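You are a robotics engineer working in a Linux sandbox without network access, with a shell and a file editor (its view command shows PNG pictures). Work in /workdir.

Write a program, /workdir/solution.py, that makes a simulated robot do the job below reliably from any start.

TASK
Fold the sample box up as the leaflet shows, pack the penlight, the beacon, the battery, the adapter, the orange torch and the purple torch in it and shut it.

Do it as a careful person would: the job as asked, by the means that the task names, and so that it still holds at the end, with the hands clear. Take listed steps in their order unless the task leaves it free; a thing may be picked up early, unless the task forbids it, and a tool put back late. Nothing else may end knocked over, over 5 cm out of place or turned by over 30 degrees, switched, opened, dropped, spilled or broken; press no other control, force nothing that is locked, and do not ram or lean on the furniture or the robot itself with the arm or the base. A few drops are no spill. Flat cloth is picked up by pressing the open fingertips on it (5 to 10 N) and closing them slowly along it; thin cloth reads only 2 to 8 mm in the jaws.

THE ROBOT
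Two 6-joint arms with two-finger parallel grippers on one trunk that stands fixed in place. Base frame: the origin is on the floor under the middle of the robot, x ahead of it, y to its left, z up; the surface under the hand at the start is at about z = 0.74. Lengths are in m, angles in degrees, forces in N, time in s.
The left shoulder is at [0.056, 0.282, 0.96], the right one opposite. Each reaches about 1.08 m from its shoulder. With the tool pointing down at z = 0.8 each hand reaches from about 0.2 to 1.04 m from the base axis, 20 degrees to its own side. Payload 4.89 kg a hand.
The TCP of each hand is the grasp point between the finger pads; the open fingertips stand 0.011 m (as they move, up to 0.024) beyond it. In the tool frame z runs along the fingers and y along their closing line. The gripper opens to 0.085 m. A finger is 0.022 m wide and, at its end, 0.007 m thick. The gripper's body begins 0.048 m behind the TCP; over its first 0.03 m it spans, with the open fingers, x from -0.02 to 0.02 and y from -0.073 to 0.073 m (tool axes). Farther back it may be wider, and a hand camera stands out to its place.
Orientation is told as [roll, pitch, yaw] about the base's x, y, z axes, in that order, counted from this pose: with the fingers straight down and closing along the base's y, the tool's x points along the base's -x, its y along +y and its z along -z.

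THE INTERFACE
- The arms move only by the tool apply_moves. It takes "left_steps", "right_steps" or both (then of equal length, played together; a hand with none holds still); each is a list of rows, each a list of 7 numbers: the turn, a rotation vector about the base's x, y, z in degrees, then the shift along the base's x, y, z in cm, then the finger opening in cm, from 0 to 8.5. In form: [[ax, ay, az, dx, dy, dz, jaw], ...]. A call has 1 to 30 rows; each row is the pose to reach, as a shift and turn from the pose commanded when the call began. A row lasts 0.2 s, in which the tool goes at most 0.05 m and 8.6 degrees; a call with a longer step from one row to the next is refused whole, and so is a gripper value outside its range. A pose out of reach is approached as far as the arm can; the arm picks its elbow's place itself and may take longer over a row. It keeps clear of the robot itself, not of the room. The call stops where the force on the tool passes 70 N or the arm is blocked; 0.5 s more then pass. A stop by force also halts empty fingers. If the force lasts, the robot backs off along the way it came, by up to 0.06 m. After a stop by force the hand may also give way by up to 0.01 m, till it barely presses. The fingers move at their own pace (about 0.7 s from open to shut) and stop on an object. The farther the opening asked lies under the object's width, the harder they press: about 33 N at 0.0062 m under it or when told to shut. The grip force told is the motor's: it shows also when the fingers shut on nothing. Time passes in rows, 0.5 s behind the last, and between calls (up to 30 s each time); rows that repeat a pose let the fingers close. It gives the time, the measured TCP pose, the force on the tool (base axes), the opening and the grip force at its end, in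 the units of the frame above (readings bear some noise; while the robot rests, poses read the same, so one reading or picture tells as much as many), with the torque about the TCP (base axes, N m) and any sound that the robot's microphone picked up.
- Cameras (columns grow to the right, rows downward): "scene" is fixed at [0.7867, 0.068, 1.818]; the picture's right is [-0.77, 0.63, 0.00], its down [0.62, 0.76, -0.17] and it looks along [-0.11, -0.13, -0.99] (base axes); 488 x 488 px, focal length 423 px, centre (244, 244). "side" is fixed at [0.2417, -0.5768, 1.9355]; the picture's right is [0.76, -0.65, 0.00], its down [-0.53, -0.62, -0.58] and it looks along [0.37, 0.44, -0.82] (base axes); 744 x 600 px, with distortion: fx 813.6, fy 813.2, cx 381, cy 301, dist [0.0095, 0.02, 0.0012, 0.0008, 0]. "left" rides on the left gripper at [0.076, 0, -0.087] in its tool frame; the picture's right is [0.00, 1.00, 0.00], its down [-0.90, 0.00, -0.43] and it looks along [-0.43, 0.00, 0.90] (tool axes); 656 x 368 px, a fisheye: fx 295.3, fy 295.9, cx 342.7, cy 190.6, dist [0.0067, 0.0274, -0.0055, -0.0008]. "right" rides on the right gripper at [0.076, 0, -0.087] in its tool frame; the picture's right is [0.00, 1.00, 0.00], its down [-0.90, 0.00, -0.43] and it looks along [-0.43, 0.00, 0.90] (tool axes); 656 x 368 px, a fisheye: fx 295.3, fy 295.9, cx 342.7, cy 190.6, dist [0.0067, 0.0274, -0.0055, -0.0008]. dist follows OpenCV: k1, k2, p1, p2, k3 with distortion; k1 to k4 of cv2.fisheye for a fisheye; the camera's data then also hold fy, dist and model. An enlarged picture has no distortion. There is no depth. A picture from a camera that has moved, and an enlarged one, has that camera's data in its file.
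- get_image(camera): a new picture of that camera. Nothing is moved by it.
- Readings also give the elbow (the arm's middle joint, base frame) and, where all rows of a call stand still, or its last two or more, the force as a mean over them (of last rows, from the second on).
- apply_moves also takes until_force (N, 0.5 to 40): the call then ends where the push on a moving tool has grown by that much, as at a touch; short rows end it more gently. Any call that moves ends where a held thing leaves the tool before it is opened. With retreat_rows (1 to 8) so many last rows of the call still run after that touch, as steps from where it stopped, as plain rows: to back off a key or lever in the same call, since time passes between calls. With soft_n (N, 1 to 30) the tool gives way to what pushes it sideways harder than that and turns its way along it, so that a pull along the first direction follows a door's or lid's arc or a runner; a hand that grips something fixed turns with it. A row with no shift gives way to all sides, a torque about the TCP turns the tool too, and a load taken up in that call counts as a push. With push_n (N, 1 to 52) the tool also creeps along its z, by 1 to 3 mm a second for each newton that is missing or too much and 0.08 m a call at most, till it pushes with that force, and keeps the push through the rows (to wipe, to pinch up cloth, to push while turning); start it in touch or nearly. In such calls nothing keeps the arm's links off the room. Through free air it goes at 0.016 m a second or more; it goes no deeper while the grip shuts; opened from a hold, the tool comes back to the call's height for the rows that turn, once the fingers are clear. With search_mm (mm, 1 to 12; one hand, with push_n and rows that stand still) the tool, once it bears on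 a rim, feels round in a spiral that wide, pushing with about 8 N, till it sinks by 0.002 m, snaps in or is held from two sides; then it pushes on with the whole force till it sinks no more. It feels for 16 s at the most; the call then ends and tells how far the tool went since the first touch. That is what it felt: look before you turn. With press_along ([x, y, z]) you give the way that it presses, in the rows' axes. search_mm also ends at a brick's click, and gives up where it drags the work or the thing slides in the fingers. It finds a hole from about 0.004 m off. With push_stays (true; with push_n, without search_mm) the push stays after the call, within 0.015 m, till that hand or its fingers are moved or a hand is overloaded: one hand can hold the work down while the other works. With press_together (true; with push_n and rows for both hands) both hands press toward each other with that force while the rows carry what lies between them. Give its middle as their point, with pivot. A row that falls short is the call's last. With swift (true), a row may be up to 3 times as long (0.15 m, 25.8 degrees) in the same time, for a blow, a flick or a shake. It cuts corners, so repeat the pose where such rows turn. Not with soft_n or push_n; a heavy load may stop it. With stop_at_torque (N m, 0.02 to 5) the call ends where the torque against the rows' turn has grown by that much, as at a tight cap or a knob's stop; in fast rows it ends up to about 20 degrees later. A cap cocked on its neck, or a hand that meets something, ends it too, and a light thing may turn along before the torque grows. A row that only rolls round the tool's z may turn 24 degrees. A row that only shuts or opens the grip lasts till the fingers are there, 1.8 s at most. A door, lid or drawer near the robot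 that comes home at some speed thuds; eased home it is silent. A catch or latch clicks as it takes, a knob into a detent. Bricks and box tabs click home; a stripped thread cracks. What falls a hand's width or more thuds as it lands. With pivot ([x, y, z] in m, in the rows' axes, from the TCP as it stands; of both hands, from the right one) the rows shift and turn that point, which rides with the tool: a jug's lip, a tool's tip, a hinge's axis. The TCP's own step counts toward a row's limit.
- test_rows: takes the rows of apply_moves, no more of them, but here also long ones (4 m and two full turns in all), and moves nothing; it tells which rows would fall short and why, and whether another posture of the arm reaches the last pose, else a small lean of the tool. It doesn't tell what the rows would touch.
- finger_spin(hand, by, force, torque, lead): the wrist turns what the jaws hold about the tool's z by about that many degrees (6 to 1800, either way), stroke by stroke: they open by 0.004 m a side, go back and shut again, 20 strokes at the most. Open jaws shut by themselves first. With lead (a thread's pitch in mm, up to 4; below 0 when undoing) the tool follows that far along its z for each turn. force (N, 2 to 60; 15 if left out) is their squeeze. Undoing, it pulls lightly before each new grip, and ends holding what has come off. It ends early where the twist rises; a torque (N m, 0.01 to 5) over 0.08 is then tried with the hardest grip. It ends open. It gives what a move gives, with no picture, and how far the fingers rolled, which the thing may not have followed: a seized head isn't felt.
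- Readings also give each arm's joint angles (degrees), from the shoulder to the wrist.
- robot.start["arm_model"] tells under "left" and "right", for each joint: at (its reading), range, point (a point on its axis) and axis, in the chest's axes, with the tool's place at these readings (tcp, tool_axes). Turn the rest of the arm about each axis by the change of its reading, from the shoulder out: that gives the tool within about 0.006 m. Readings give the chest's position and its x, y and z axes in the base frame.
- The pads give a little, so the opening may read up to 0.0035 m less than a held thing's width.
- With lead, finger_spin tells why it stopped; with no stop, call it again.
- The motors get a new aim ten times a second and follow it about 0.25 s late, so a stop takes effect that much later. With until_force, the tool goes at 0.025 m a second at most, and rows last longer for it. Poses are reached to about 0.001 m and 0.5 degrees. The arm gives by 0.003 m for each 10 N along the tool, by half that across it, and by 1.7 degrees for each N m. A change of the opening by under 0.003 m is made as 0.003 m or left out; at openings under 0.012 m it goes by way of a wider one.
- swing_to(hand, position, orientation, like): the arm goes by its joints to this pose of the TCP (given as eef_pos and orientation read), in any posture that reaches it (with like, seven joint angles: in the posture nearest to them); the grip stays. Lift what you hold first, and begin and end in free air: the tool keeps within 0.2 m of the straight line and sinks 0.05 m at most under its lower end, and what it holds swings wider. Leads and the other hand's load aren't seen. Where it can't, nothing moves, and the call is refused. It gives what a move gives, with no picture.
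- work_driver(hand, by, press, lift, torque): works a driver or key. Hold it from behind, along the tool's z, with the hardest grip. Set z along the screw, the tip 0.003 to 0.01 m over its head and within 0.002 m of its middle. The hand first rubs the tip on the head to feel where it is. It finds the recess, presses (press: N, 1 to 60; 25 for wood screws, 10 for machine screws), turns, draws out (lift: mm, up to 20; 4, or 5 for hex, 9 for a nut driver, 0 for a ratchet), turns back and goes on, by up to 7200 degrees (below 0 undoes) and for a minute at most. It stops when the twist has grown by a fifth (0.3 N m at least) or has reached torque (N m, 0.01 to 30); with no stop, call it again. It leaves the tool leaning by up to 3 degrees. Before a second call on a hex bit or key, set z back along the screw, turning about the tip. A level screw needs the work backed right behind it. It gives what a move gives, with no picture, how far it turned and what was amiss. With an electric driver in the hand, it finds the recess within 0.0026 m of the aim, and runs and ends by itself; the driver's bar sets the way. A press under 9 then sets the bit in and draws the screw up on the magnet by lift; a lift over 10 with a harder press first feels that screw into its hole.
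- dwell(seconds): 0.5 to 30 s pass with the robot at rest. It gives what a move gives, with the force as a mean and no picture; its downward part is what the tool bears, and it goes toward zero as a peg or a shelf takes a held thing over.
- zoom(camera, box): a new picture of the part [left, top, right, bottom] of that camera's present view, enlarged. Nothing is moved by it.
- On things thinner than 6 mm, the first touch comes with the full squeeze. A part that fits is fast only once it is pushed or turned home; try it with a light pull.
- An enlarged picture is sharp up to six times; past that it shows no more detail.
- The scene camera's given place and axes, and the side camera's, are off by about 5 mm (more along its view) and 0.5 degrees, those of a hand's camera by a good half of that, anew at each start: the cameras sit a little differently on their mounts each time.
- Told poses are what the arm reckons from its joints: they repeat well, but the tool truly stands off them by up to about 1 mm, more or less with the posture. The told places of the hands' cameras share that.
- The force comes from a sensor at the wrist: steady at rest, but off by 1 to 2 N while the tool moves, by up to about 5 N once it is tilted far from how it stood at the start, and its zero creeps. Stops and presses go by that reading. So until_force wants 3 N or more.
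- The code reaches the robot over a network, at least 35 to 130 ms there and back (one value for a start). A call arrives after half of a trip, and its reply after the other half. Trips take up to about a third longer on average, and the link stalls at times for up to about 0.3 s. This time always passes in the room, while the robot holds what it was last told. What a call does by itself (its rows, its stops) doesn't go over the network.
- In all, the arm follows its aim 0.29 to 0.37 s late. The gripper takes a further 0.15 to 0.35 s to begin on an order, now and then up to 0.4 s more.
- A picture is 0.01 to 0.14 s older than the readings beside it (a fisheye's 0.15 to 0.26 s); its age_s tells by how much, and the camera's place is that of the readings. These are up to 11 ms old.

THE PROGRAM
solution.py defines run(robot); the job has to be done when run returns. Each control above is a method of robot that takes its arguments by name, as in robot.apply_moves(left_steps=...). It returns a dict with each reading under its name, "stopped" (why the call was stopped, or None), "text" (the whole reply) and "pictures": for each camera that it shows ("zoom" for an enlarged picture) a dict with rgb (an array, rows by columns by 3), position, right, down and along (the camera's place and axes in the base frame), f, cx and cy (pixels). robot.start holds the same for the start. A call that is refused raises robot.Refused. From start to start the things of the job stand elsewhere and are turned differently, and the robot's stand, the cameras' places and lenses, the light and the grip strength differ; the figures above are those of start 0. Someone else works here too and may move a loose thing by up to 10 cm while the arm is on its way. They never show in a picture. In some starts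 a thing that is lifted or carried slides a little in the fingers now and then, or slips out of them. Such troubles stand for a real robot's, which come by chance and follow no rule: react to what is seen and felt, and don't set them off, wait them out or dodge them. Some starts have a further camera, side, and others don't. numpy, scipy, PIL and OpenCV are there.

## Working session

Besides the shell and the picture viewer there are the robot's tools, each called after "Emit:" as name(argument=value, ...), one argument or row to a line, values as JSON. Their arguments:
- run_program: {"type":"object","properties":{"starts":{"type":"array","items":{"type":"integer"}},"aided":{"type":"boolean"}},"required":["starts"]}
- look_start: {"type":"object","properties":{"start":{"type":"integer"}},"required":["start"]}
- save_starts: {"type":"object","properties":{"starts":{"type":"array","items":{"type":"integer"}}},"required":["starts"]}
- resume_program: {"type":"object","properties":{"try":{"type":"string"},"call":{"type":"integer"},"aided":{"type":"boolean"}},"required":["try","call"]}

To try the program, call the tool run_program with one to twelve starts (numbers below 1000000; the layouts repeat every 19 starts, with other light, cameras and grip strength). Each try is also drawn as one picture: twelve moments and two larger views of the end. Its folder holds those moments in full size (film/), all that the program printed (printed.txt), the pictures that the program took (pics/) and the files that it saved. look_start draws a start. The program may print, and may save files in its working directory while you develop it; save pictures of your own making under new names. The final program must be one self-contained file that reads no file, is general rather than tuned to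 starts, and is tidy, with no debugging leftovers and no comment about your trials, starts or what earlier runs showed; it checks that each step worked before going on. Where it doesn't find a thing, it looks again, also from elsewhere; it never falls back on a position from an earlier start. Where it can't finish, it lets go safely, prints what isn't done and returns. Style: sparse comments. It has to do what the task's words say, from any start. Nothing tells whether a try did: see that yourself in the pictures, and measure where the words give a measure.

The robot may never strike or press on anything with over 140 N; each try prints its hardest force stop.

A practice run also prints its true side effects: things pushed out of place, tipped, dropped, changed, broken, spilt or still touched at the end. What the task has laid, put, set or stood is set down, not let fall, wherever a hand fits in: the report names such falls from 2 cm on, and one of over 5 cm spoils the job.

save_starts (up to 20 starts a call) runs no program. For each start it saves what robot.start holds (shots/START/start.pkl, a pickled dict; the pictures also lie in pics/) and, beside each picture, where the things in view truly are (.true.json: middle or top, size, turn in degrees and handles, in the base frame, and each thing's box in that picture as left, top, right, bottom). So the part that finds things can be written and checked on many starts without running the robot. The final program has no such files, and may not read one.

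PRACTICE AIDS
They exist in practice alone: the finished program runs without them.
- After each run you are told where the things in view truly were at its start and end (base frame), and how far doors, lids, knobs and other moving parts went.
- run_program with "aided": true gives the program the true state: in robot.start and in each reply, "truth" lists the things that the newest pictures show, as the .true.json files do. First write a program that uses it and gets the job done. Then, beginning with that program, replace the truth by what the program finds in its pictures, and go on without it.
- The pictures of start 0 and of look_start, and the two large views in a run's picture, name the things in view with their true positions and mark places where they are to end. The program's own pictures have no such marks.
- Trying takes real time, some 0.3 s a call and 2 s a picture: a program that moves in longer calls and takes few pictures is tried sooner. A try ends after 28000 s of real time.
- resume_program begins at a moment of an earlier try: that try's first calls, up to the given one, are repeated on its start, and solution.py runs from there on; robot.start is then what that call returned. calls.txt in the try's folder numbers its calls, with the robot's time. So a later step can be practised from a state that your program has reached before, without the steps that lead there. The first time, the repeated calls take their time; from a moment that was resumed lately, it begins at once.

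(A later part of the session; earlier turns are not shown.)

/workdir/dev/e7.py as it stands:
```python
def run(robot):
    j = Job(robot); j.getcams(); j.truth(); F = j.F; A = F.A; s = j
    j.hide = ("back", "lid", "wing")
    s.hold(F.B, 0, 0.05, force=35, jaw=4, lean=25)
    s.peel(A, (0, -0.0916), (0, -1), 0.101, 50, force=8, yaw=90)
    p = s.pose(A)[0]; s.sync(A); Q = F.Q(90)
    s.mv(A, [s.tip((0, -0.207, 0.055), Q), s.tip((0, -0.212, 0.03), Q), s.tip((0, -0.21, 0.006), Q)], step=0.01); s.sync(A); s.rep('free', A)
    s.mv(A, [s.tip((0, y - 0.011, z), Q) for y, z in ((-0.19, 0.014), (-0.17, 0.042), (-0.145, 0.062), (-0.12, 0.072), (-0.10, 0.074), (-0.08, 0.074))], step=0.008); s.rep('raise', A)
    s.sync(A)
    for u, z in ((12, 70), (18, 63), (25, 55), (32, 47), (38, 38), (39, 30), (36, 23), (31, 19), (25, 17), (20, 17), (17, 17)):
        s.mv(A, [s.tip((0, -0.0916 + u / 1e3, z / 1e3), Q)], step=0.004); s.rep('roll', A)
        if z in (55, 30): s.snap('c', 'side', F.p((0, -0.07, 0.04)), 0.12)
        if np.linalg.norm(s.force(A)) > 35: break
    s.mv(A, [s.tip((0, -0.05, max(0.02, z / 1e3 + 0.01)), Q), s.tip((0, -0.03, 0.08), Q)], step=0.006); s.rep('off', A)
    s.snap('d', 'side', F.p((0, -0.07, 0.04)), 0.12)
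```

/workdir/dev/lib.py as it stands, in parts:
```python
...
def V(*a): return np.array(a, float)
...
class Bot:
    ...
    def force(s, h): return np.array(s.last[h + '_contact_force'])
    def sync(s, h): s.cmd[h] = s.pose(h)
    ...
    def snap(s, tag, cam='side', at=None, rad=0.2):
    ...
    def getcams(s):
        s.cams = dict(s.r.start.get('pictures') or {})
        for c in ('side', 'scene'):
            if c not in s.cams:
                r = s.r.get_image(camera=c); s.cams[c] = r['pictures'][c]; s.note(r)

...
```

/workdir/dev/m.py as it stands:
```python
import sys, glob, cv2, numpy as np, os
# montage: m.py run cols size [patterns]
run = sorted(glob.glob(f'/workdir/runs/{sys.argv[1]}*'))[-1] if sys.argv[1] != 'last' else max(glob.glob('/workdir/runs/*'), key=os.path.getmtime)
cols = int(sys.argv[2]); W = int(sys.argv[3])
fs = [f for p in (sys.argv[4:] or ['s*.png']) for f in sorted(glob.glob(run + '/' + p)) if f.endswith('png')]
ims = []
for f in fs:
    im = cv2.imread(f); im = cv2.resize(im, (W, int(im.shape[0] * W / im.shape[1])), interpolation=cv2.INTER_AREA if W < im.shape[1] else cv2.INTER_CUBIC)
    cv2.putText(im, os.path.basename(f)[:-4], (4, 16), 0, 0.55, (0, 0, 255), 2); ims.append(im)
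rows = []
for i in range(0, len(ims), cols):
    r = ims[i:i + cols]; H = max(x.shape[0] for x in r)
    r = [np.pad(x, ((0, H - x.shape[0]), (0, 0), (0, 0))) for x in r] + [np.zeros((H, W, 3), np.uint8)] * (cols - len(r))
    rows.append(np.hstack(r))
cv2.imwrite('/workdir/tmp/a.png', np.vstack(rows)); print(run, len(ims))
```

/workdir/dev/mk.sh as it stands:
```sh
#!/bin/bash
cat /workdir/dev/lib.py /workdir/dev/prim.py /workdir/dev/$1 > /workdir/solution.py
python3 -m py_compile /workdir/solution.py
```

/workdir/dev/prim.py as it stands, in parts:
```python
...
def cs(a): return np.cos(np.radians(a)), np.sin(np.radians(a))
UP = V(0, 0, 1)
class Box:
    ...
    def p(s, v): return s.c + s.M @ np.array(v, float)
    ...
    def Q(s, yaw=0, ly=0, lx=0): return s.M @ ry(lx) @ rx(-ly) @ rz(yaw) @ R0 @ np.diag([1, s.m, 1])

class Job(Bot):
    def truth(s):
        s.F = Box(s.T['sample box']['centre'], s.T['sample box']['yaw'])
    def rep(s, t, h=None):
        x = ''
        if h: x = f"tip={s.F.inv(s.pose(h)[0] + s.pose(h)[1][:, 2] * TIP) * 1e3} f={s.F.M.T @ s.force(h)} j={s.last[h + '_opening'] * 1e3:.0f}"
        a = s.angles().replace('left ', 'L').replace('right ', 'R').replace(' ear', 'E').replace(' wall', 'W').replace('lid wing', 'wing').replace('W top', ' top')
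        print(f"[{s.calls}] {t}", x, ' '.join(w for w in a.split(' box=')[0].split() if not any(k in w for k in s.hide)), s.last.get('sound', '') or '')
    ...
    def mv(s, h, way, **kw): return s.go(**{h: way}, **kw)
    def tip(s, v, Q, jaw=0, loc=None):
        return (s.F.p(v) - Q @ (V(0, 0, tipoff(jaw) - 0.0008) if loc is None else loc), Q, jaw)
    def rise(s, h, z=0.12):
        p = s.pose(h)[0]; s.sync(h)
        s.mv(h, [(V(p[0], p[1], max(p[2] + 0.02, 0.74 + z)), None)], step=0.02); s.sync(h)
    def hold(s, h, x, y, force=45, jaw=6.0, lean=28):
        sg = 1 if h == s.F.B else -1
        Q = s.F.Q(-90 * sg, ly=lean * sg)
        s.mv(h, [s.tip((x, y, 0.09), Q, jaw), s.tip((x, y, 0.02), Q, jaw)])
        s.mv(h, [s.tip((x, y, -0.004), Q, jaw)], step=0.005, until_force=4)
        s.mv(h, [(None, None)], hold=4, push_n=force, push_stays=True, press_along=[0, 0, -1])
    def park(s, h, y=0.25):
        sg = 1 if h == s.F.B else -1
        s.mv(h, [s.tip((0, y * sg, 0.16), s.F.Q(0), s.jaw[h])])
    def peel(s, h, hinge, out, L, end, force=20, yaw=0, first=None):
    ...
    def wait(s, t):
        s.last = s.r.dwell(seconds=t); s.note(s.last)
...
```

Emit:
resume_program(
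  try="019_start1",
  call=68,
  aided=true,
)

```text
start 1: the program ran to its end; ended at 226 s after 29 calls; force stops 0; side effects: sample box is still touched; picture: runs/020_start1/film.png
truly, at the start (base frame, m): sample box middle [0.62, -0.182, 0.741], turned -5.0 degrees; penlight middle [0.651, 0.302, 0.749], turned -40.0 degrees; sample box inside top [0.62, -0.18, 0.743], turned -5.0 degrees; beacon middle [0.884, 0.322, 0.753], turned 3.0 degrees; battery middle [0.758, 0.243, 0.748], turned -129.0 degrees; adapter middle [0.814, -0.505, 0.751], turned -67.0 degrees; torch middle [0.543, -0.462, 0.751], turned -17.0 degrees; torch middle [0.645, -0.481, 0.751], turned -20.0 degrees; sample box lid flap middle [0.648, 0.151, 0.741], turned to 0.0 degrees (shut 90.0, open 0.0); sample box left lid wing middle [0.539, 0.056, 0.741], turned to 0.0 degrees (shut 90.0, open 0.0); sample box lid middle [0.639, 0.044, 0.741], turned to 0.0 degrees (shut 90.0, open 0.0); sample box inner wall middle [0.606, -0.353, 0.741], turned to 0.0 degrees (shut 90.0, open 0.0); sample box wall top middle [0.608, -0.326, 0.741], turned to -0.0 degrees (shut 90.0, open 0.0); sample box right lid wing middle [0.74, 0.039, 0.741], turned to 0.0 degrees (shut 90.0, open 0.0); sample box front wall middle [0.61, -0.298, 0.741], turned to -0.0 degrees (shut 90.0, open 0.0); sample box right front ear middle [0.721, -0.308, 0.741], turned to -0.0 degrees (shut 90.0, open 0.0)
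truly, at the end (base frame, m): sample box middle [0.624, -0.185, 0.741], turned -5.0 degrees; penlight middle [0.651, 0.302, 0.749], turned -40.0 degrees; sample box inside top [0.625, -0.184, 0.743], turned -5.0 degrees; beacon middle [0.884, 0.322, 0.753], turned 3.0 degrees; battery middle [0.758, 0.243, 0.748], turned -129.0 degrees; adapter middle [0.814, -0.505, 0.751], turned -67.0 degrees; torch middle [0.543, -0.462, 0.751], turned -17.0 degrees; torch middle [0.645, -0.481, 0.751], turned -20.0 degrees; sample box back wall middle [0.635, -0.07, 0.742], turned to 0.4 degrees (shut 90.0, open 0.0); sample box left back ear middle [0.573, -0.087, 0.766], turned to 79.7 degrees (shut 90.0, open 0.0); sample box right back ear middle [0.693, -0.097, 0.767], turned to 78.8 degrees (shut 90.0, open 0.0); sample box inner wall middle [0.616, -0.287, 0.802], turned to 32.6 degrees (shut 90.0, open 0.0); sample box left side middle [0.538, -0.178, 0.766], turned to 90.3 degrees (shut 90.0, open 0.0); sample box right side middle [0.712, -0.193, 0.766], turned to 87.9 degrees (shut 90.0, open 0.0); sample box wall top middle [0.614, -0.307, 0.783], turned to 56.0 degrees (shut 90.0, open 0.0); sample box left front ear middle [0.56, -0.27, 0.766], turned to 87.5 degrees (shut 90.0, open 0.0)
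truly, parts that move: sample box lid flap turns from 90 (shut) to 0 (open) degrees: 0 at the start, 0 to 0 on the way, 0 at the end; sample box left lid wing turns from 90 (shut) to 0 (open) degrees: 0 at the start, 0 to 0 on the way, -0 at the end; sample box lid turns from 90 (shut) to 0 (open) degrees: 0 at the start, -0.4 to 0 on the way, -0.1 at the end; sample box inner wall turns from 90 (shut) to 0 (open) degrees: 0 at the start, 0 to 62.9 on the way, 32.6 at the end; sample box wall top turns from 90 (shut) to 0 (open) degrees: -0 at the start, -0 to 98.4 on the way, 56 at the end; sample box right lid wing turns from 90 (shut) to 0 (open) degrees: 0 at the start, 0 to 0 on the way, -0 at the end; sample box front wall turns from 90 (shut) to 0 (open) degrees: -0 at the start, -0 to 90.9 on the way, 88.7 at the end; sample box right front ear turns from 90 (shut) to 0 (open) degrees: -0 at the start, -34.1 to 134.1 on the way, 89.5 at the end
[13] free tip=[   0.1 -208.5    5.5] f=[-0.5 -0.4  0.5] j=0 frontW=6 innerW=0 Lside=86 Rside=84 top=14 
[14] raise tip=[  0.  -91.5  75.1] f=[ 0.7 -1.7  2.7] j=0 frontW=68 innerW=10 LfrontE=86 RfrontE=85 top=61 
[15] roll tip=[ -0.  -79.4  69.5] f=[-2.  -1.1  3.1] j=0 frontW=76 innerW=10 LfrontE=87 RfrontE=87 top=66 
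[16] roll tip=[  0.1 -72.7  63.9] f=[ 0.5 -1.2  4. ] j=0 frontW=81 innerW=11 LfrontE=90 RfrontE=92 top=72 
[17] roll tip=[  0.2 -65.6  55.5] f=[-0.3 -0.3  4.5] j=0 frontW=86 innerW=12 LfrontE=96 RfrontE=99 top=78 
[19] roll tip=[  0.4 -60.8  51.2] f=[-3.6 -6.1 13.6] j=0 frontW=91 innerW=10 LfrontE=97 RfrontE=103 top=84 
[20] roll tip=[  0.6 -52.8  39.8] f=[-0.1 -0.   7.8] j=0 frontW=91 innerW=19 LfrontE=92 RfrontE=92 top=98 
[21] roll tip=[  0.9 -51.1  31.6] f=[-0.9  1.6  6.5] j=0 frontW=90 innerW=33 LfrontE=91 RfrontE=91 top=98 
[23] roll tip=[  0.3 -54.   23.3] f=[0.1 2.7 5.1] j=0 frontW=90 innerW=47 LfrontE=90 RfrontE=90 top=98 
[24] roll tip=[  0.2 -58.6  19.1] f=[0.6 2.7 3.3] j=0 frontW=90 innerW=58 LfrontE=90 RfrontE=90 top=98 
[25] roll tip=[ -0.  -61.1  19.3] f=[ 0.  12.1  8.7] j=0 frontW=89 innerW=62 LfrontE=90 RfrontE=90 top=97 
[26] roll tip=[  0.3 -62.3  19.5] f=[-0.8 21.5  8.4] j=0 frontW=89 innerW=62 LfrontE=90 RfrontE=90 top=97 
[27] roll tip=[  0.2 -64.1  19.5] f=[-0.8 27.   7.4] j=0 frontW=89 innerW=63 LfrontE=90 RfrontE=90 top=96 
[28] off tip=[ -0.2 -29.8  78.5] f=[-0.8 -0.5 -0.3] j=0 innerW=33 LfrontE=88 Lside=90 Rside=88 top=56
```

```bash
cd /workdir
sed -n 88,98p runs/020_start1/calls.txt | cut -c1-150; python3 dev/m.py last 3 600
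cat > dev/e8.py <<'EOF'
def run(robot):
    j = Job(robot); j.getcams(); j.truth(); F = j.F; A = F.A; s = j
    j.hide = ("back", "lid", "wing", "E"); Q = F.Q(90); s.rep('s', A)
    s.mv(A, [s.tip((0, -0.055, 0.021), Q)], step=0.004); s.sync(A); s.rep('back', A)
    s.mv(A, [s.tip((0, -0.051, 0.014), Q)], step=0.004); s.sync(A); s.rep('low', A)
    for u, z in ((34, 14), (31, 16), (28, 19), (25, 22), (22, 25), (19, 27)):
        s.mv(A, [s.tip((0, -0.0916 + u / 1e3, z / 1e3), Q)], step=0.002); s.rep('roll', A)
        if np.linalg.norm(s.force(A)) > 30: break
    s.snap('c', 'side', F.p((0, -0.07, 0.04)), 0.12)
    s.mv(A, [s.tip((0, -0.05, max(0.02, z / 1e3 + 0.01)), Q), s.tip((0, -0.03, 0.08), Q)], step=0.006); s.rep('off', A)
    s.snap('d', 'side', F.p((0, -0.07, 0.04)), 0.12)
EOF
dev/mk.sh e8.py
```

```text
88 216.2 s apply_moves
89 217.4 s apply_moves
90 217.5 s zoom
91 218.6 s apply_moves
92 219.7 s apply_moves
93 220.7 s apply_moves
94 221.8 s apply_moves
95 222.7 s apply_moves
96 226.3 s apply_moves
97 226.4 s zoom
/workdir/runs/020_start1 3
```

View /workdir/tmp/a.png

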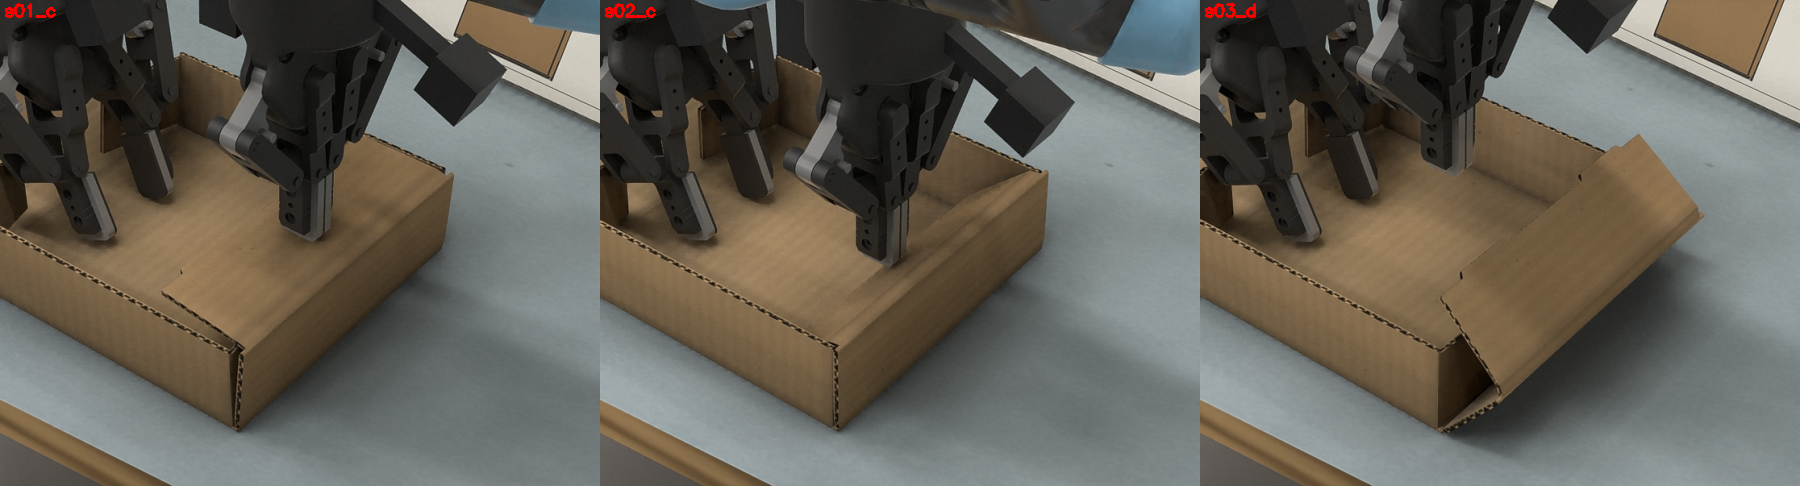

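Emit:
resume_program(
  try="020_start1",
  call=92,
  aided=true,
)

```text
start 1: the program ran to its end; ended at 233 s after 13 calls; force stops 0; side effects: sample box is still touched; picture: runs/021_start1/film.png
truly, at the start (base frame, m): sample box middle [0.62, -0.182, 0.741], turned -5.0 degrees; penlight middle [0.651, 0.302, 0.749], turned -40.0 degrees; sample box inside top [0.62, -0.18, 0.743], turned -5.0 degrees; beacon middle [0.884, 0.322, 0.753], turned 3.0 degrees; battery middle [0.758, 0.243, 0.748], turned -129.0 degrees; adapter middle [0.814, -0.505, 0.751], turned -67.0 degrees; torch middle [0.543, -0.462, 0.751], turned -17.0 degrees; torch middle [0.645, -0.481, 0.751], turned -20.0 degrees; sample box lid flap middle [0.648, 0.151, 0.741], turned to 0.0 degrees (shut 90.0, open 0.0); sample box left lid wing middle [0.539, 0.056, 0.741], turned to 0.0 degrees (shut 90.0, open 0.0); sample box lid middle [0.639, 0.044, 0.741], turned to 0.0 degrees (shut 90.0, open 0.0); sample box inner wall middle [0.606, -0.353, 0.741], turned to 0.0 degrees (shut 90.0, open 0.0); sample box wall top middle [0.608, -0.326, 0.741], turned to -0.0 degrees (shut 90.0, open 0.0); sample box right lid wing middle [0.74, 0.039, 0.741], turned to 0.0 degrees (shut 90.0, open 0.0); sample box front wall middle [0.61, -0.298, 0.741], turned to -0.0 degrees (shut 90.0, open 0.0); sample box right front ear middle [0.721, -0.308, 0.741], turned to -0.0 degrees (shut 90.0, open 0.0)
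truly, at the end (base frame, m): sample box middle [0.624, -0.185, 0.741], turned -5.0 degrees; penlight middle [0.651, 0.302, 0.749], turned -40.0 degrees; sample box inside top [0.625, -0.184, 0.743], turned -5.0 degrees; beacon middle [0.884, 0.322, 0.753], turned 3.0 degrees; battery middle [0.758, 0.243, 0.748], turned -129.0 degrees; adapter middle [0.814, -0.505, 0.751], turned -67.0 degrees; torch middle [0.543, -0.462, 0.751], turned -17.0 degrees; torch middle [0.645, -0.481, 0.751], turned -20.0 degrees; sample box back wall middle [0.635, -0.069, 0.742], turned to 0.4 degrees (shut 90.0, open 0.0); sample box left back ear middle [0.574, -0.087, 0.766], turned to 79.7 degrees (shut 90.0, open 0.0); sample box right back ear middle [0.693, -0.097, 0.767], turned to 78.8 degrees (shut 90.0, open 0.0); sample box inner wall middle [0.616, -0.286, 0.801], turned to 35.4 degrees (shut 90.0, open 0.0); sample box left side middle [0.538, -0.178, 0.766], turned to 90.3 degrees (shut 90.0, open 0.0); sample box right side middle [0.712, -0.193, 0.766], turned to 87.9 degrees (shut 90.0, open 0.0); sample box wall top middle [0.614, -0.306, 0.783], turned to 56.6 degrees (shut 90.0, open 0.0); sample box left front ear middle [0.56, -0.269, 0.766], turned to 87.5 degrees (shut 90.0, open 0.0)
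truly, parts that move: sample box lid flap turns from 90 (shut) to 0 (open) degrees: 0 at the start, 0 to 0 on the way, 0 at the end; sample box left lid wing turns from 90 (shut) to 0 (open) degrees: 0 at the start, 0 to 0 on the way, 0 at the end; sample box lid turns from 90 (shut) to 0 (open) degrees: 0 at the start, -0.1 to 0 on the way, -0.1 at the end; sample box inner wall turns from 90 (shut) to 0 (open) degrees: 0 at the start, 0 to 64.3 on the way, 35.4 at the end; sample box wall top turns from 90 (shut) to 0 (open) degrees: -0 at the start, -0 to 98.4 on the way, 56.6 at the end; sample box right lid wing turns from 90 (shut) to 0 (open) degrees: 0 at the start, 0 to 0 on the way, 0 at the end; sample box front wall turns from 90 (shut) to 0 (open) degrees: -0 at the start, -0 to 90.9 on the way, 88.7 at the end; sample box right front ear turns from 90 (shut) to 0 (open) degrees: -0 at the start, -0 to 102.7 on the way, 89.5 at the end
[2] s tip=[ -0.9 -58.5  19.2] f=[0.6 2.7 3.3] j=0 frontW=90 innerW=58 top=98 
[3] back tip=[ -0.4 -56.   19.6] f=[-1.7  1.4  2.5] j=0 frontW=90 innerW=55 top=97 
[4] low tip=[  0.6 -51.2  15.3] f=[0.3 1.4 2.4] j=0 frontW=90 innerW=52 top=97 
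[5] roll tip=[ -0.3 -57.1  12.7] f=[0.9 4.1 1.3] j=0 frontW=90 innerW=60 top=97 
[6] roll tip=[ -0.8 -58.8  13.7] f=[-1.1  7.4 -0.3] j=0 frontW=89 innerW=62 top=97 
[7] roll tip=[ -0.9 -60.5  16.6] f=[-0.1 10.5 -1.5] j=0 frontW=89 innerW=62 top=97 
[8] roll tip=[ -1.3 -62.1  19.3] f=[ 0.1 15.5 -2. ] j=0 frontW=89 innerW=63 top=96 
[9] roll tip=[ -1.7 -64.   22.2] f=[ 0.8 16.7 -2.2] j=0 frontW=89 innerW=64 top=96 
[10] roll tip=[ -1.5 -65.8  24.2] f=[ 0.4 20.4 -2.6] j=0 frontW=89 innerW=64 top=95 
[12] off tip=[ -0.9 -30.4  78.6] f=[-0.3 -0.2  0.1] j=0 innerW=35 Lside=90 Rside=88 top=57
```

```bash
cd /workdir; cat > dev/e8.py <<'EOF'
def run(robot):
    j = Job(robot); j.getcams(); j.truth(); F = j.F; A = F.A; s = j
    j.hide = ("back", "lid", "wing", "E"); Q = F.Q(90); s.rep('s', A); s.rep('s', F.B)
    s.mv(F.B, [(None, None)], hold=4, push_n=50, push_stays=True, press_along=[0, 0, -1])
    s.mv(A, [s.tip((0, -0.055, 0.021), Q)], step=0.004); s.sync(A)
    s.mv(A, [s.tip((0, -0.049, 0.012), Q), s.tip((0, -0.049, 0.005), Q)], step=0.004); s.sync(A); s.rep('low', A)
    for u in range(34, 8, -3):
        s.mv(A, [s.tip((0, -0.0916 + u / 1e3, 0.005), Q)], step=0.002); s.rep(('roll', u, s.T['sample box']['centre'][1]), A)
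        if np.linalg.norm(s.force(A)) > 50: break
    s.snap('c', 'side', F.p((0, -0.07, 0.04)), 0.12)
    s.mv(A, [s.tip((0, -0.05, 0.01), Q), s.tip((0, -0.03, 0.08), Q)], step=0.006); s.rep('off', A)
    s.snap('d', 'side', F.p((0, -0.07, 0.04)), 0.12)
EOF
dev/mk.sh e8.py
```

```text
(no output)
```

Emit:
resume_program(
  try="020_start1",
  call=92,
  aided=true,
)

```text
start 1: the program ran to its end; ended at 239 s after 17 calls; force stops 0; side effects: sample box is still touched; picture: runs/022_start1/film.png
truly, at the start (base frame, m): sample box middle [0.62, -0.182, 0.741], turned -5.0 degrees; penlight middle [0.651, 0.302, 0.749], turned -40.0 degrees; sample box inside top [0.62, -0.18, 0.743], turned -5.0 degrees; beacon middle [0.884, 0.322, 0.753], turned 3.0 degrees; battery middle [0.758, 0.243, 0.748], turned -129.0 degrees; adapter middle [0.814, -0.505, 0.751], turned -67.0 degrees; torch middle [0.543, -0.462, 0.751], turned -17.0 degrees; torch middle [0.645, -0.481, 0.751], turned -20.0 degrees; sample box lid flap middle [0.648, 0.151, 0.741], turned to 0.0 degrees (shut 90.0, open 0.0); sample box left lid wing middle [0.539, 0.056, 0.741], turned to 0.0 degrees (shut 90.0, open 0.0); sample box lid middle [0.639, 0.044, 0.741], turned to 0.0 degrees (shut 90.0, open 0.0); sample box inner wall middle [0.606, -0.353, 0.741], turned to 0.0 degrees (shut 90.0, open 0.0); sample box wall top middle [0.608, -0.326, 0.741], turned to -0.0 degrees (shut 90.0, open 0.0); sample box right lid wing middle [0.74, 0.039, 0.741], turned to 0.0 degrees (shut 90.0, open 0.0); sample box front wall middle [0.61, -0.298, 0.741], turned to -0.0 degrees (shut 90.0, open 0.0); sample box right front ear middle [0.721, -0.308, 0.741],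 turned to -0.0 degrees (shut 90.0, open 0.0)
truly, at the end (base frame, m): sample box middle [0.625, -0.186, 0.741], turned -5.0 degrees; penlight middle [0.651, 0.302, 0.749], turned -40.0 degrees; sample box inside top [0.625, -0.184, 0.743], turned -5.0 degrees; beacon middle [0.884, 0.322, 0.753], turned 3.0 degrees; battery middle [0.758, 0.243, 0.748], turned -129.0 degrees; adapter middle [0.814, -0.505, 0.751], turned -67.0 degrees; torch middle [0.543, -0.462, 0.751], turned -17.0 degrees; torch middle [0.645, -0.481, 0.751], turned -20.0 degrees; sample box back wall middle [0.635, -0.07, 0.742], turned to 0.6 degrees (shut 90.0, open 0.0); sample box right back ear middle [0.692, -0.098, 0.766], turned to 78.8 degrees (shut 90.0, open 0.0); sample box left back ear middle [0.574, -0.088, 0.766], turned to 79.7 degrees (shut 90.0, open 0.0); sample box wall top middle [0.617, -0.274, 0.792], turned to 69.9 degrees (shut 90.0, open 0.0); sample box inner wall middle [0.617, -0.27, 0.769], turned to 106.8 degrees (shut 90.0, open 0.0); sample box front wall middle [0.616, -0.277, 0.766], turned to 89.6 degrees (shut 90.0, open 0.0); sample box right side middle [0.711, -0.194, 0.766], turned to 90.2 degrees (shut 90.0, open 0.0); sample box left side middle [0.539, -0.178, 0.766], turned to 90.3 degrees (shut 90.0, open 0.0)
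truly, parts that move: sample box lid flap turns from 90 (shut) to 0 (open) degrees: 0 at the start, 0 to 0 on the way, 0 at the end; sample box left lid wing turns from 90 (shut) to 0 (open) degrees: 0 at the start, 0 to 0 on the way, 0 at the end; sample box lid turns from 90 (shut) to 0 (open) degrees: 0 at the start, 0 to 0 on the way, 0 at the end; sample box inner wall turns from 90 (shut) to 0 (open) degrees: 0 at the start, 0 to 106.8 on the way, 106.8 at the end; sample box wall top turns from 90 (shut) to 0 (open) degrees: -0 at the start, -0 to 98.3 on the way, 69.9 at the end; sample box right lid wing turns from 90 (shut) to 0 (open) degrees: 0 at the start, 0 to 0 on the way, 0 at the end; sample box front wall turns from 90 (shut) to 0 (open) degrees: -0 at the start, -0 to 90.5 on the way, 89.6 at the end; sample box right front ear turns from 90 (shut) to 0 (open) degrees: -0 at the start, -0 to -0 on the way, -0 at the end
[2] s tip=[ -0.9 -58.5  19.2] f=[0.6 2.7 3.3] j=0 frontW=90 innerW=58 Lside=90 Rside=90 top=98 
[2] s tip=[ 0.7 49.4  5.9] f=[-4.5  1.6 35.5] j=42 frontW=90 innerW=58 Lside=90 Rside=90 top=98 
[5] low tip=[ -0.  -49.1   4.9] f=[1.4 3.3 0.6] j=0 frontW=88 innerW=53 Lside=90 Rside=90 top=97 
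[6] ('roll', 34, -0.183) tip=[ -0.6 -55.9   3.3] f=[ 0.9  6.8 -2.7] j=0 frontW=89 innerW=63 Lside=90 Rside=90 top=96 
[7] ('roll', 31, -0.183) tip=[ -0.6 -56.2   3.3] f=[ 0.5 14.1 -1.1] j=0 frontW=89 innerW=63 Lside=90 Rside=90 top=96 
[8] ('roll', 28, -0.183) tip=[ -0.6 -60.4   4.2] f=[-0.1 11.4  1.4] j=0 frontW=89 innerW=78 Lside=90 Rside=90 top=86 
[9] ('roll', 25, -0.183) tip=[ -0.6 -63.    4.7] f=[ 1.1 12.6 -0.6] j=0 frontW=89 innerW=86 Lside=90 Rside=90 top=81 
[10] ('roll', 22, -0.183) tip=[ -0.6 -65.3   4.8] f=[-0.1 14.8  2.2] j=0 frontW=89 innerW=94 Lside=90 Rside=90 top=76 
[11] ('roll', 19, -0.184) tip=[ -0.8 -69.    4.9] f=[-0.2 14.   1. ] j=0 frontW=89 innerW=103 Lside=90 Rside=90 top=71 
[12] ('roll', 16, -0.184) tip=[ -0.8 -70.9   4.6] f=[-0.1 16.8  1.9] j=0 frontW=90 innerW=106 Lside=90 Rside=90 top=70 
[13] ('roll', 13, -0.184) tip=[ -0.8 -71.4   4.6] f=[-1.  24.4  0.3] j=0 frontW=90 innerW=107 Lside=90 Rside=90 top=70 
[14] ('roll', 10, -0.186) tip=[ -0.7 -73.3   4.8] f=[-0.2 29.6  1.2] j=0 frontW=90 innerW=107 Lside=90 Rside=90 top=70 
[16] off tip=[  0.1 -30.9  79.6] f=[-0.3 -0.3  0. ] j=0 frontW=90 innerW=107 Lside=90 Rside=90 top=70
```

```bash
cd /workdir
tail -3 runs/022_start1/calls.txt
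cat > dev/e8.py <<'EOF'
def run(robot):
    j = Job(robot); j.getcams(); j.truth(); F = j.F; A = F.A; s = j
    j.hide = ("back", "lid", "wing", "E"); Q = F.Q(90)
    s.snap('a', 'side', F.p((0, -0.07, 0.03)), 0.10)
    s.mv(A, [s.tip((0, -0.088, 0.075), Q), s.tip((0, -0.088, 0.06), Q)]); s.sync(A)
    for z in range(55, 42, -2):
        r = s.mv(A, [s.tip((0, -0.088, z / 1e3), Q)], step=0.002, hold=1); s.rep(('press', z), A)
        if np.linalg.norm(s.force(A)) > 30: break
    print(r['text'], [k for k in r])
    s.mv(A, [s.tip((0, -0.088, 0.09), Q), s.tip((0, -0.15, 0.12), Q)]); s.rep('off', A)
    s.snap('d', 'side', F.p((0, -0.07, 0.03)), 0.10)
    s.snap('e', F.B)
EOF
dev/mk.sh e8.py
```

```text
107 234.6 s zoom
108 239.1 s apply_moves
109 239.2 s zoom
```

Emit:
resume_program(
  try="022_start1",
  call=109,
  aided=true,
)

```text
start 1: the program ran to its end; ended at 251 s after 14 calls; force stops 0; side effects: sample box is still touched; picture: runs/023_start1/film.png
truly, at the start (base frame, m): sample box middle [0.62, -0.182, 0.741], turned -5.0 degrees; penlight middle [0.651, 0.302, 0.749], turned -40.0 degrees; sample box inside top [0.62, -0.18, 0.743], turned -5.0 degrees; beacon middle [0.884, 0.322, 0.753], turned 3.0 degrees; battery middle [0.758, 0.243, 0.748], turned -129.0 degrees; adapter middle [0.814, -0.505, 0.751], turned -67.0 degrees; torch middle [0.543, -0.462, 0.751], turned -17.0 degrees; torch middle [0.645, -0.481, 0.751], turned -20.0 degrees; sample box lid flap middle [0.648, 0.151, 0.741], turned to 0.0 degrees (shut 90.0, open 0.0); sample box left lid wing middle [0.539, 0.056, 0.741], turned to 0.0 degrees (shut 90.0, open 0.0); sample box lid middle [0.639, 0.044, 0.741], turned to 0.0 degrees (shut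 90.0, open 0.0); sample box inner wall middle [0.606, -0.353, 0.741], turned to 0.0 degrees (shut 90.0, open 0.0); sample box wall top middle [0.608, -0.326, 0.741], turned to -0.0 degrees (shut 90.0, open 0.0); sample box right lid wing middle [0.74, 0.039, 0.741], turned to 0.0 degrees (shut 90.0, open 0.0); sample box front wall middle [0.61, -0.298, 0.741], turned to -0.0 degrees (shut 90.0, open 0.0); sample box right front ear middle [0.721, -0.308, 0.741], turned to -0.0 degrees (shut 90.0, open 0.0)
truly, at the end (base frame, m): sample box middle [0.625, -0.186, 0.741], turned -5.0 degrees; penlight middle [0.651, 0.302, 0.749], turned -40.0 degrees; sample box inside top [0.625, -0.184, 0.743], turned -5.0 degrees; beacon middle [0.884, 0.322, 0.753], turned 3.0 degrees; battery middle [0.758, 0.243, 0.748], turned -129.0 degrees; adapter middle [0.814, -0.505, 0.751], turned -67.0 degrees; torch middle [0.543, -0.462, 0.751], turned -17.0 degrees; torch middle [0.645, -0.481, 0.751], turned -20.0 degrees; sample box back wall middle [0.635, -0.07, 0.742], turned to 0.6 degrees (shut 90.0, open 0.0); sample box left back ear middle [0.574, -0.087, 0.766], turned to 79.7 degrees (shut 90.0, open 0.0); sample box right back ear middle [0.693, -0.098, 0.766], turned to 78.8 degrees (shut 90.0, open 0.0); sample box right side middle [0.711, -0.193, 0.766], turned to 90.1 degrees (shut 90.0, open 0.0); sample box left side middle [0.539, -0.178, 0.766], turned to 90.3 degrees (shut 90.0, open 0.0); sample box wall top middle [0.617, -0.274, 0.792], turned to 70.0 degrees (shut 90.0, open 0.0); sample box front wall middle [0.617, -0.277, 0.766], turned to 89.6 degrees (shut 90.0, open 0.0); sample box inner wall middle [0.617, -0.269, 0.769], turned to 106.4 degrees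 (shut 90.0, open 0.0)
truly, parts that move: sample box lid flap turns from 90 (shut) to 0 (open) degrees: 0 at the start, 0 to 0 on the way, 0 at the end; sample box left lid wing turns from 90 (shut) to 0 (open) degrees: 0 at the start, 0 to 0 on the way, 0 at the end; sample box lid turns from 90 (shut) to 0 (open) degrees: 0 at the start, 0 to 0 on the way, 0 at the end; sample box inner wall turns from 90 (shut) to 0 (open) degrees: 0 at the start, 0 to 106.8 on the way, 106.4 at the end; sample box wall top turns from 90 (shut) to 0 (open) degrees: -0 at the start, -0 to 98.3 on the way, 70 at the end; sample box right lid wing turns from 90 (shut) to 0 (open) degrees: 0 at the start, 0 to 0 on the way, 0 at the end; sample box front wall turns from 90 (shut) to 0 (open) degrees: -0 at the start, -0 to 90.5 on the way, 89.6 at the end; sample box right front ear turns from 90 (shut) to 0 (open) degrees: -0 at the start, -0 to -0 on the way, -0 at the end
[5] ('press', 55) tip=[ -0.1 -88.3  55.3] f=[-0.   0.3  0.3] j=0 frontW=90 innerW=107 Rside=90 top=70 
[6] ('press', 53) tip=[  0.3 -88.2  54.3] f=[-0.3 -0.8  2.5] j=0 frontW=90 innerW=107 Rside=90 top=70 
[7] ('press', 51) tip=[  0.3 -88.2  54. ] f=[-1.9 -1.6  8.5] j=0 frontW=90 innerW=107 Rside=90 top=70 
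[8] ('press', 49) tip=[  0.3 -88.2  54. ] f=[-2.6 -1.6 11.1] j=0 frontW=90 innerW=106 Rside=90 top=70 
[9] ('press', 47) tip=[  0.4 -88.1  53.8] f=[-3.6 -2.  15.9] j=0 frontW=90 innerW=106 Rside=90 top=70 
[10] ('press', 45) tip=[  0.4 -88.1  53.8] f=[-5.1 -2.3 20.5] j=0 frontW=90 innerW=106 Rside=90 top=70 
[11] ('press', 43) tip=[  0.1 -87.8  53.7] f=[-6.1 -2.7 25.2] j=0 frontW=90 innerW=106 Lside=90 top=70 
time: 248.8
left_eef_pos: [0.6303, -0.1257, 0.7665]
left_orientation: [0.2, -26.3, -95.3]
left_contact_force: [-5.3, -6.3, 48.9]
left_still pressing with: 50
left_ft_torque: [0.08, 0.45, 0.03]
left_opening: 0.0428
left_gripper_force: 10.9
left_joint angles: [26.5, 50.6, 0.0, 82.0, 142.8, 65.6, -66.5]
left_elbow: [0.351, 0.267, 1.23]
right_eef_pos: [0.6174, -0.2735, 0.8169]
right_orientation: [-0.1, 0.0, 85.0]
right_contact_force: [-6.3, -2.2, 25.2]
right_ft_torque: [-0.02, 0.18, 0.02]
right_opening: 0.0
right_gripper_force: 34.5
right_joint angles: [1.2, 26.6, 0.0, 109.5, 136.1, 90.0, -83.8]
right_elbow: [0.25, -0.4091, 1.3402]
right joints allow a turn about the tool's z of: [250.0, -90.0]
chest position: [-0.0014, 0.0001, 0.96]
chest axes: [[1.0, 0.0, 0.0018], [0.0, 1.0, -0.0003], [-0.0018, 0.0003, 1.0]] ['stopped', 'text', 'time', 'left_eef_pos', 'left_orientation', 'left_contact_force', 'left_still pressing with', 'left_ft_torque', 'left_opening', 'left_gripper_force', 'left_joint angles', 'left_elbow', 'right_eef_pos', 'right_orientation', 'right_contact_force', 'right_ft_torque', 'right_opening', 'right_gripper_force', 'right_joint angles', 'right_elbow', "right joints allow a turn about the tool's z of", 'chest position', 'chest axes', 'truth', 'pictures']
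[12] off tip=[   0.2 -150.6  120.5] f=[-0.8  0.5  0.9] j=0 frontW=90 innerW=106 Lside=90 Rside=90 top=70
```

```bash
cd /workdir; python3 dev/m.py last 2 800
```

```text
/workdir/runs/023_start1 3
```

View /workdir/tmp/a.png

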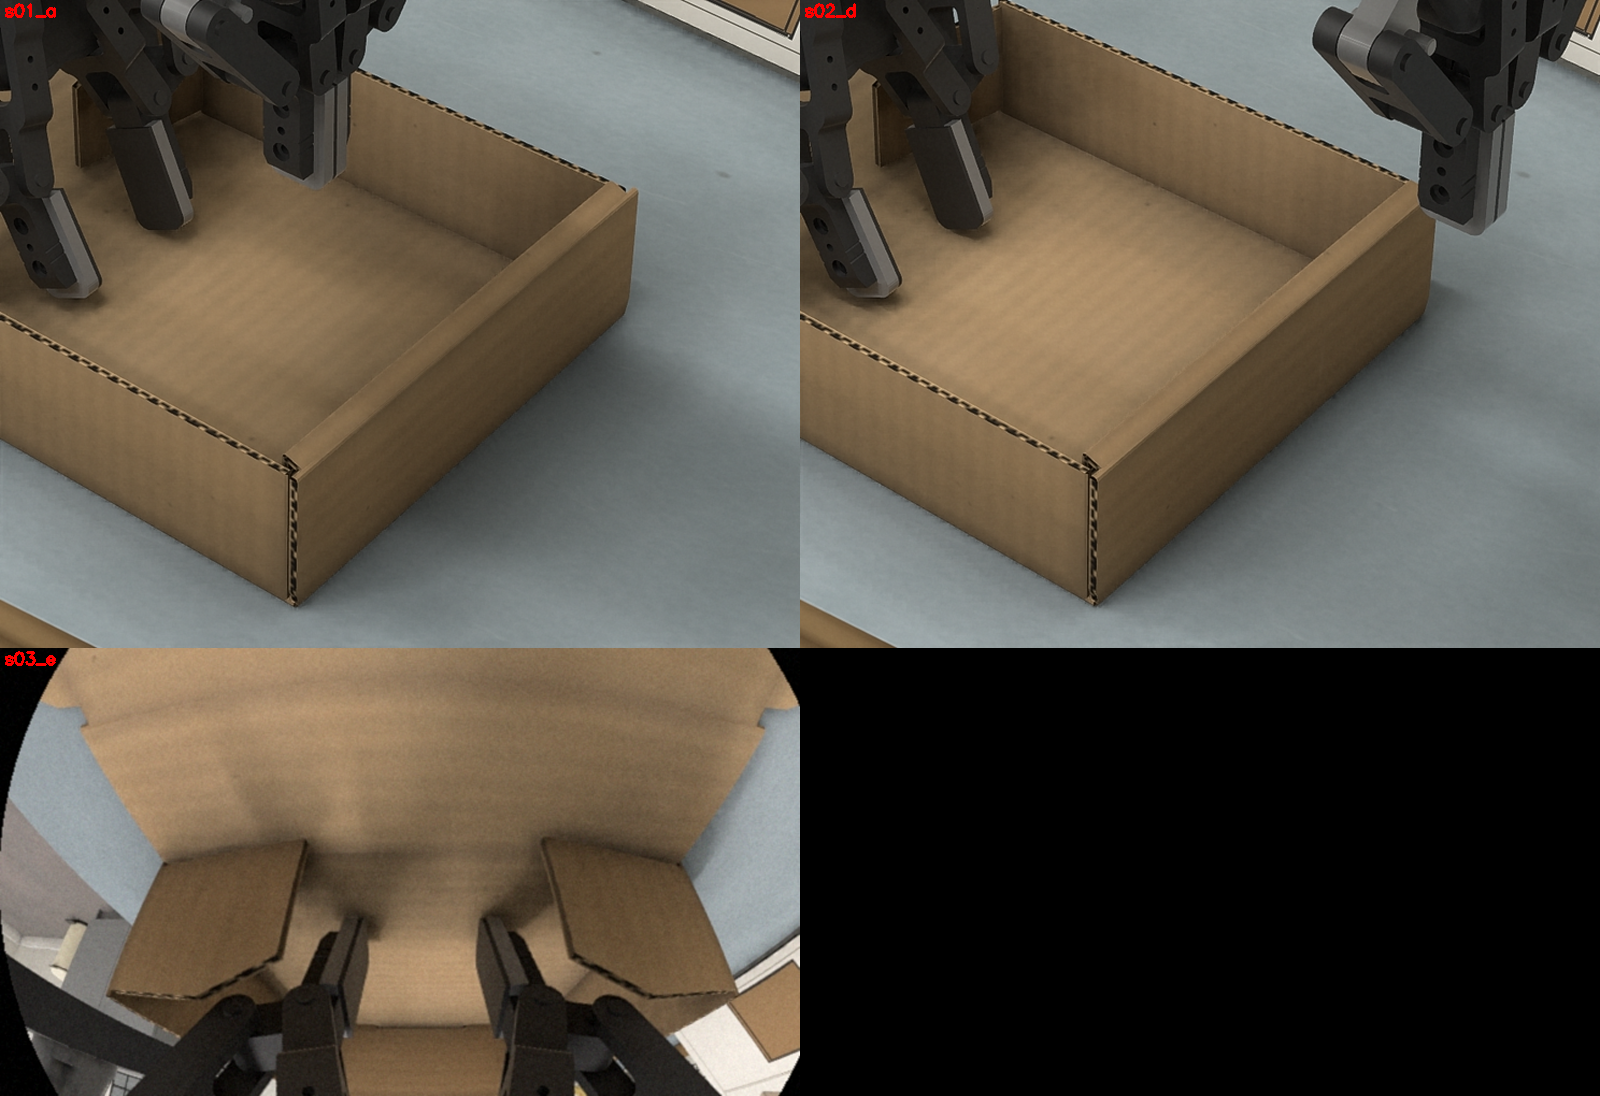

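```bash
cd /workdir; cat > dev/e8.py <<'EOF'
def run(robot):
    j = Job(robot); j.getcams(); j.truth(); F = j.F; A = F.A; s = j
    j.hide = ("back", "lid", "wing", "E", "side"); Q = F.Q(90, ly=9)
    s.mv(F.B, [(None, None)], hold=4, push_n=45, push_stays=True, press_along=[0, 0, -1])
    s.mv(A, [s.tip((0, -0.055, 0.021), F.Q(90))], step=0.004); s.sync(A)
    s.mv(A, [s.tip((0, -0.049, 0.012), Q), s.tip((0, -0.049, 0.0065), Q)], step=0.004); s.sync(A); s.rep('low', A)
    for u in (31, 25, 20, 17, 15, 13, 11):
        r = s.mv(A, [s.tip((0, -0.0916 + u / 1e3, 0.0065), Q)], step=0.002); s.rep(('roll', u, s.T['sample box']['centre'][1]), A)
        if np.linalg.norm(s.force(A)) > 35: break
    s.mv(A, [s.tip((0, -0.06, 0.01), Q), s.tip((0, -0.06, 0.07), Q)], step=0.01); s.rep('off', A); Q = F.Q(90)
    s.mv(A, [s.tip((0, -0.088, 0.07), Q), s.tip((0, -0.088, 0.06), Q)]); s.sync(A)
    for z in range(53, 42, -3):
        r = s.mv(A, [s.tip((0, -0.088, z / 1e3), Q)], step=0.002, hold=1); s.rep(('press', z), A)
    s.mv(A, [s.tip((0, -0.088, 0.09), Q), s.tip((0, -0.15, 0.12), Q)]); s.rep('off', A)
    s.snap('d', 'side', F.p((0, -0.07, 0.03)), 0.10)
EOF
dev/mk.sh e8.py
```

```text
(no output)
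```

Emit:
resume_program(
  try="020_start1",
  call=92,
  aided=true,
)

```text
start 1: the program ran to its end; ended at 243 s after 20 calls; force stops 0; side effects: sample box is still touched; picture: runs/024_start1/film.png
truly, at the start (base frame, m): sample box middle [0.62, -0.182, 0.741], turned -5.0 degrees; penlight middle [0.651, 0.302, 0.749], turned -40.0 degrees; sample box inside top [0.62, -0.18, 0.743], turned -5.0 degrees; beacon middle [0.884, 0.322, 0.753], turned 3.0 degrees; battery middle [0.758, 0.243, 0.748], turned -129.0 degrees; adapter middle [0.814, -0.505, 0.751], turned -67.0 degrees; torch middle [0.543, -0.462, 0.751], turned -17.0 degrees; torch middle [0.645, -0.481, 0.751], turned -20.0 degrees; sample box lid flap middle [0.648, 0.151, 0.741], turned to 0.0 degrees (shut 90.0, open 0.0); sample box left lid wing middle [0.539, 0.056, 0.741], turned to 0.0 degrees (shut 90.0, open 0.0); sample box lid middle [0.639, 0.044, 0.741], turned to 0.0 degrees (shut 90.0, open 0.0); sample box inner wall middle [0.606, -0.353, 0.741], turned to 0.0 degrees (shut 90.0, open 0.0); sample box wall top middle [0.608, -0.326, 0.741], turned to -0.0 degrees (shut 90.0, open 0.0); sample box right lid wing middle [0.74, 0.039, 0.741], turned to 0.0 degrees (shut 90.0, open 0.0); sample box front wall middle [0.61, -0.298, 0.741], turned to -0.0 degrees (shut 90.0, open 0.0); sample box right front ear middle [0.721, -0.308, 0.741], turned to -0.0 degrees (shut 90.0, open 0.0)
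truly, at the end (base frame, m): sample box middle [0.625, -0.184, 0.741], turned -5.0 degrees; penlight middle [0.651, 0.302, 0.749], turned -40.0 degrees; sample box inside top [0.625, -0.183, 0.743], turned -5.0 degrees; beacon middle [0.884, 0.322, 0.753], turned 3.0 degrees; battery middle [0.758, 0.243, 0.748], turned -129.0 degrees; adapter middle [0.814, -0.505, 0.751], turned -67.0 degrees; torch middle [0.543, -0.462, 0.751], turned -17.0 degrees; torch middle [0.645, -0.481, 0.751], turned -20.0 degrees; sample box back wall middle [0.635, -0.068, 0.742], turned to 0.4 degrees (shut 90.0, open 0.0); sample box left back ear middle [0.574, -0.086, 0.766], turned to 79.7 degrees (shut 90.0, open 0.0); sample box right back ear middle [0.692, -0.096, 0.766], turned to 78.8 degrees (shut 90.0, open 0.0); sample box right side middle [0.711, -0.192, 0.766], turned to 90.2 degrees (shut 90.0, open 0.0); sample box left side middle [0.539, -0.177, 0.766], turned to 90.3 degrees (shut 90.0, open 0.0); sample box wall top middle [0.617, -0.272, 0.791], turned to 88.3 degrees (shut 90.0, open 0.0); sample box front wall middle [0.617, -0.276, 0.766], turned to 89.4 degrees (shut 90.0, open 0.0); sample box inner wall middle [0.617, -0.269, 0.767], turned to 90.9 degrees (shut 90.0, open 0.0)
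truly, parts that move: sample box lid flap turns from 90 (shut) to 0 (open) degrees: 0 at the start, 0 to 0 on the way, 0 at the end; sample box left lid wing turns from 90 (shut) to 0 (open) degrees: 0 at the start, 0 to 0 on the way, 0 at the end; sample box lid turns from 90 (shut) to 0 (open) degrees: 0 at the start, 0 to 0 on the way, 0 at the end; sample box inner wall turns from 90 (shut) to 0 (open) degrees: 0 at the start, 0 to 108.3 on the way, 90.9 at the end; sample box wall top turns from 90 (shut) to 0 (open) degrees: -0 at the start, -0 to 98.3 on the way, 88.3 at the end; sample box right lid wing turns from 90 (shut) to 0 (open) degrees: 0 at the start, 0 to 0 on the way, 0 at the end; sample box front wall turns from 90 (shut) to 0 (open) degrees: -0 at the start, -0 to 90.5 on the way, 89.4 at the end; sample box right front ear turns from 90 (shut) to 0 (open) degrees: -0 at the start, -0 to -0 on the way, -0 at the end
[5] low tip=[ -0.2 -49.7   5.5] f=[-0.9  1.7  0.6] j=0 frontW=89 innerW=53 top=97 
[6] ('roll', 31, -0.183) tip=[ -0.5 -56.6   4.9] f=[ 0.  12.1 -4.1] j=0 frontW=89 innerW=63 top=96 
[7] ('roll', 25, -0.183) tip=[ -0.1 -61.7   7.4] f=[-1.9 14.4  0.4] j=0 frontW=89 innerW=80 top=85 
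[8] ('roll', 20, -0.184) tip=[  0.2 -65.9   7.9] f=[-2.1 16.8  2.1] j=0 frontW=89 innerW=92 top=77 
[9] ('roll', 17, -0.184) tip=[  0.1 -69.3   8.1] f=[-2.  16.   2.2] j=0 frontW=89 innerW=102 top=72 
[10] ('roll', 15, -0.184) tip=[  0.2 -71.3   7.9] f=[-2.  15.5  4.2] j=0 frontW=90 innerW=106 top=70 
[11] ('roll', 13, -0.184) tip=[  0.3 -74.6   7.8] f=[-1.1 13.1  1.8] j=0 frontW=90 innerW=108 top=72 
[12] ('roll', 11, -0.184) tip=[  0.2 -74.9   7.6] f=[-1.3 18.   1.8] j=0 frontW=90 innerW=107 top=74 
[13] off tip=[  0.5 -60.2  69.8] f=[-1.3 -0.2  0. ] j=0 frontW=90 innerW=100 top=79 
[15] ('press', 53) tip=[  0.4 -88.2  53.5] f=[-0.1 -0.2  0.7] j=0 frontW=90 innerW=100 top=79 
    heard: click, click
[16] ('press', 50) tip=[  0.5 -87.9  53. ] f=[-2.9 -1.1  8.1] j=0 frontW=90 innerW=98 top=81 
[17] ('press', 47) tip=[  0.4 -88.1  52.7] f=[-1.9  1.7 12. ] j=0 frontW=90 innerW=98 top=81 
[18] ('press', 44) tip=[  0.5 -87.8  51.9] f=[-3.5  0.4 20. ] j=0 frontW=89 innerW=91 top=88 
[19] off tip=[   0.1 -150.5  120. ] f=[-0.2  0.1  0.4] j=0 frontW=89 innerW=91 top=88
```

```bash
cd /workdir
tail -1 runs/024_start1/calls.txt
cat >> dev/prim.py <<'EOF'
    def fold(s, h, hinge, out, L, top, yaw=0, wait=10, force=17):
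        F = s.F; Q = F.Q(yaw); o = V(*out, 0); H = V(*hinge, 0.0015); zc = L * 0.68
        def at(a):
            c, n = cs(a); z = min(zc, L * 0.8 * n - 0.0015 * c) if a > 90 else zc
            r = L * c + 0.0015 * n if a < 90 else (z + 0.0015 * c) * c / n + 0.0015 * n
            return s.tip(H + o * (r + 0.011) + UP * z, Q)
        if not s.peel(h, hinge, out, L, 58, force=force, yaw=yaw): return
        s.mv(h, [at(a) for a in (65, 72, 80, 90)], step=0.006, hold=1); s.rep('90', h)
        s.sync(h)
        s.mv(h, [at(a) for a in list(range(100, top, 10)) + [top]], step=0.006, hold=1)
        if wait: s.wait(wait)
        s.rep('over', h)
        s.mv(h, [at(a) for a in range(top - 10, min(75, int(top * 0.5)), -15)], step=0.012)
        s.mv(h, [(s.cmd[h][0] + UP * 0.04, None)]); s.sync(h); s.rep('free', h)
EOF
cat > dev/e9.py <<'EOF'
def run(robot):
    j = Job(robot); j.getcams(); j.truth(); F = j.F; A, B = F.A, F.B; s = j
    j.hide = ("E", "side", "front", "inner", "top")
    s.rise(B); s.park(B, 0.36)
    s.hold(A, -0.01, 0.185, force=40, jaw=5)
    s.fold(B, (0.082, 0.255), (1, 0), 0.040, 160); s.truth()
    s.fold(B, (-0.082, 0.255), (-1, 0), 0.040, 160); s.truth()
    s.snap('a', 'side', F.p((0, 0.2, 0.03)), 0.16)
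    s.fold(B, (0, 0.3136), (0, 1), 0.040, 168, yaw=-90)
    s.snap('b', 'side', F.p((0, 0.2, 0.03)), 0.16)
EOF
dev/mk.sh e9.py
```

```text
112 243.4 s zoom
```

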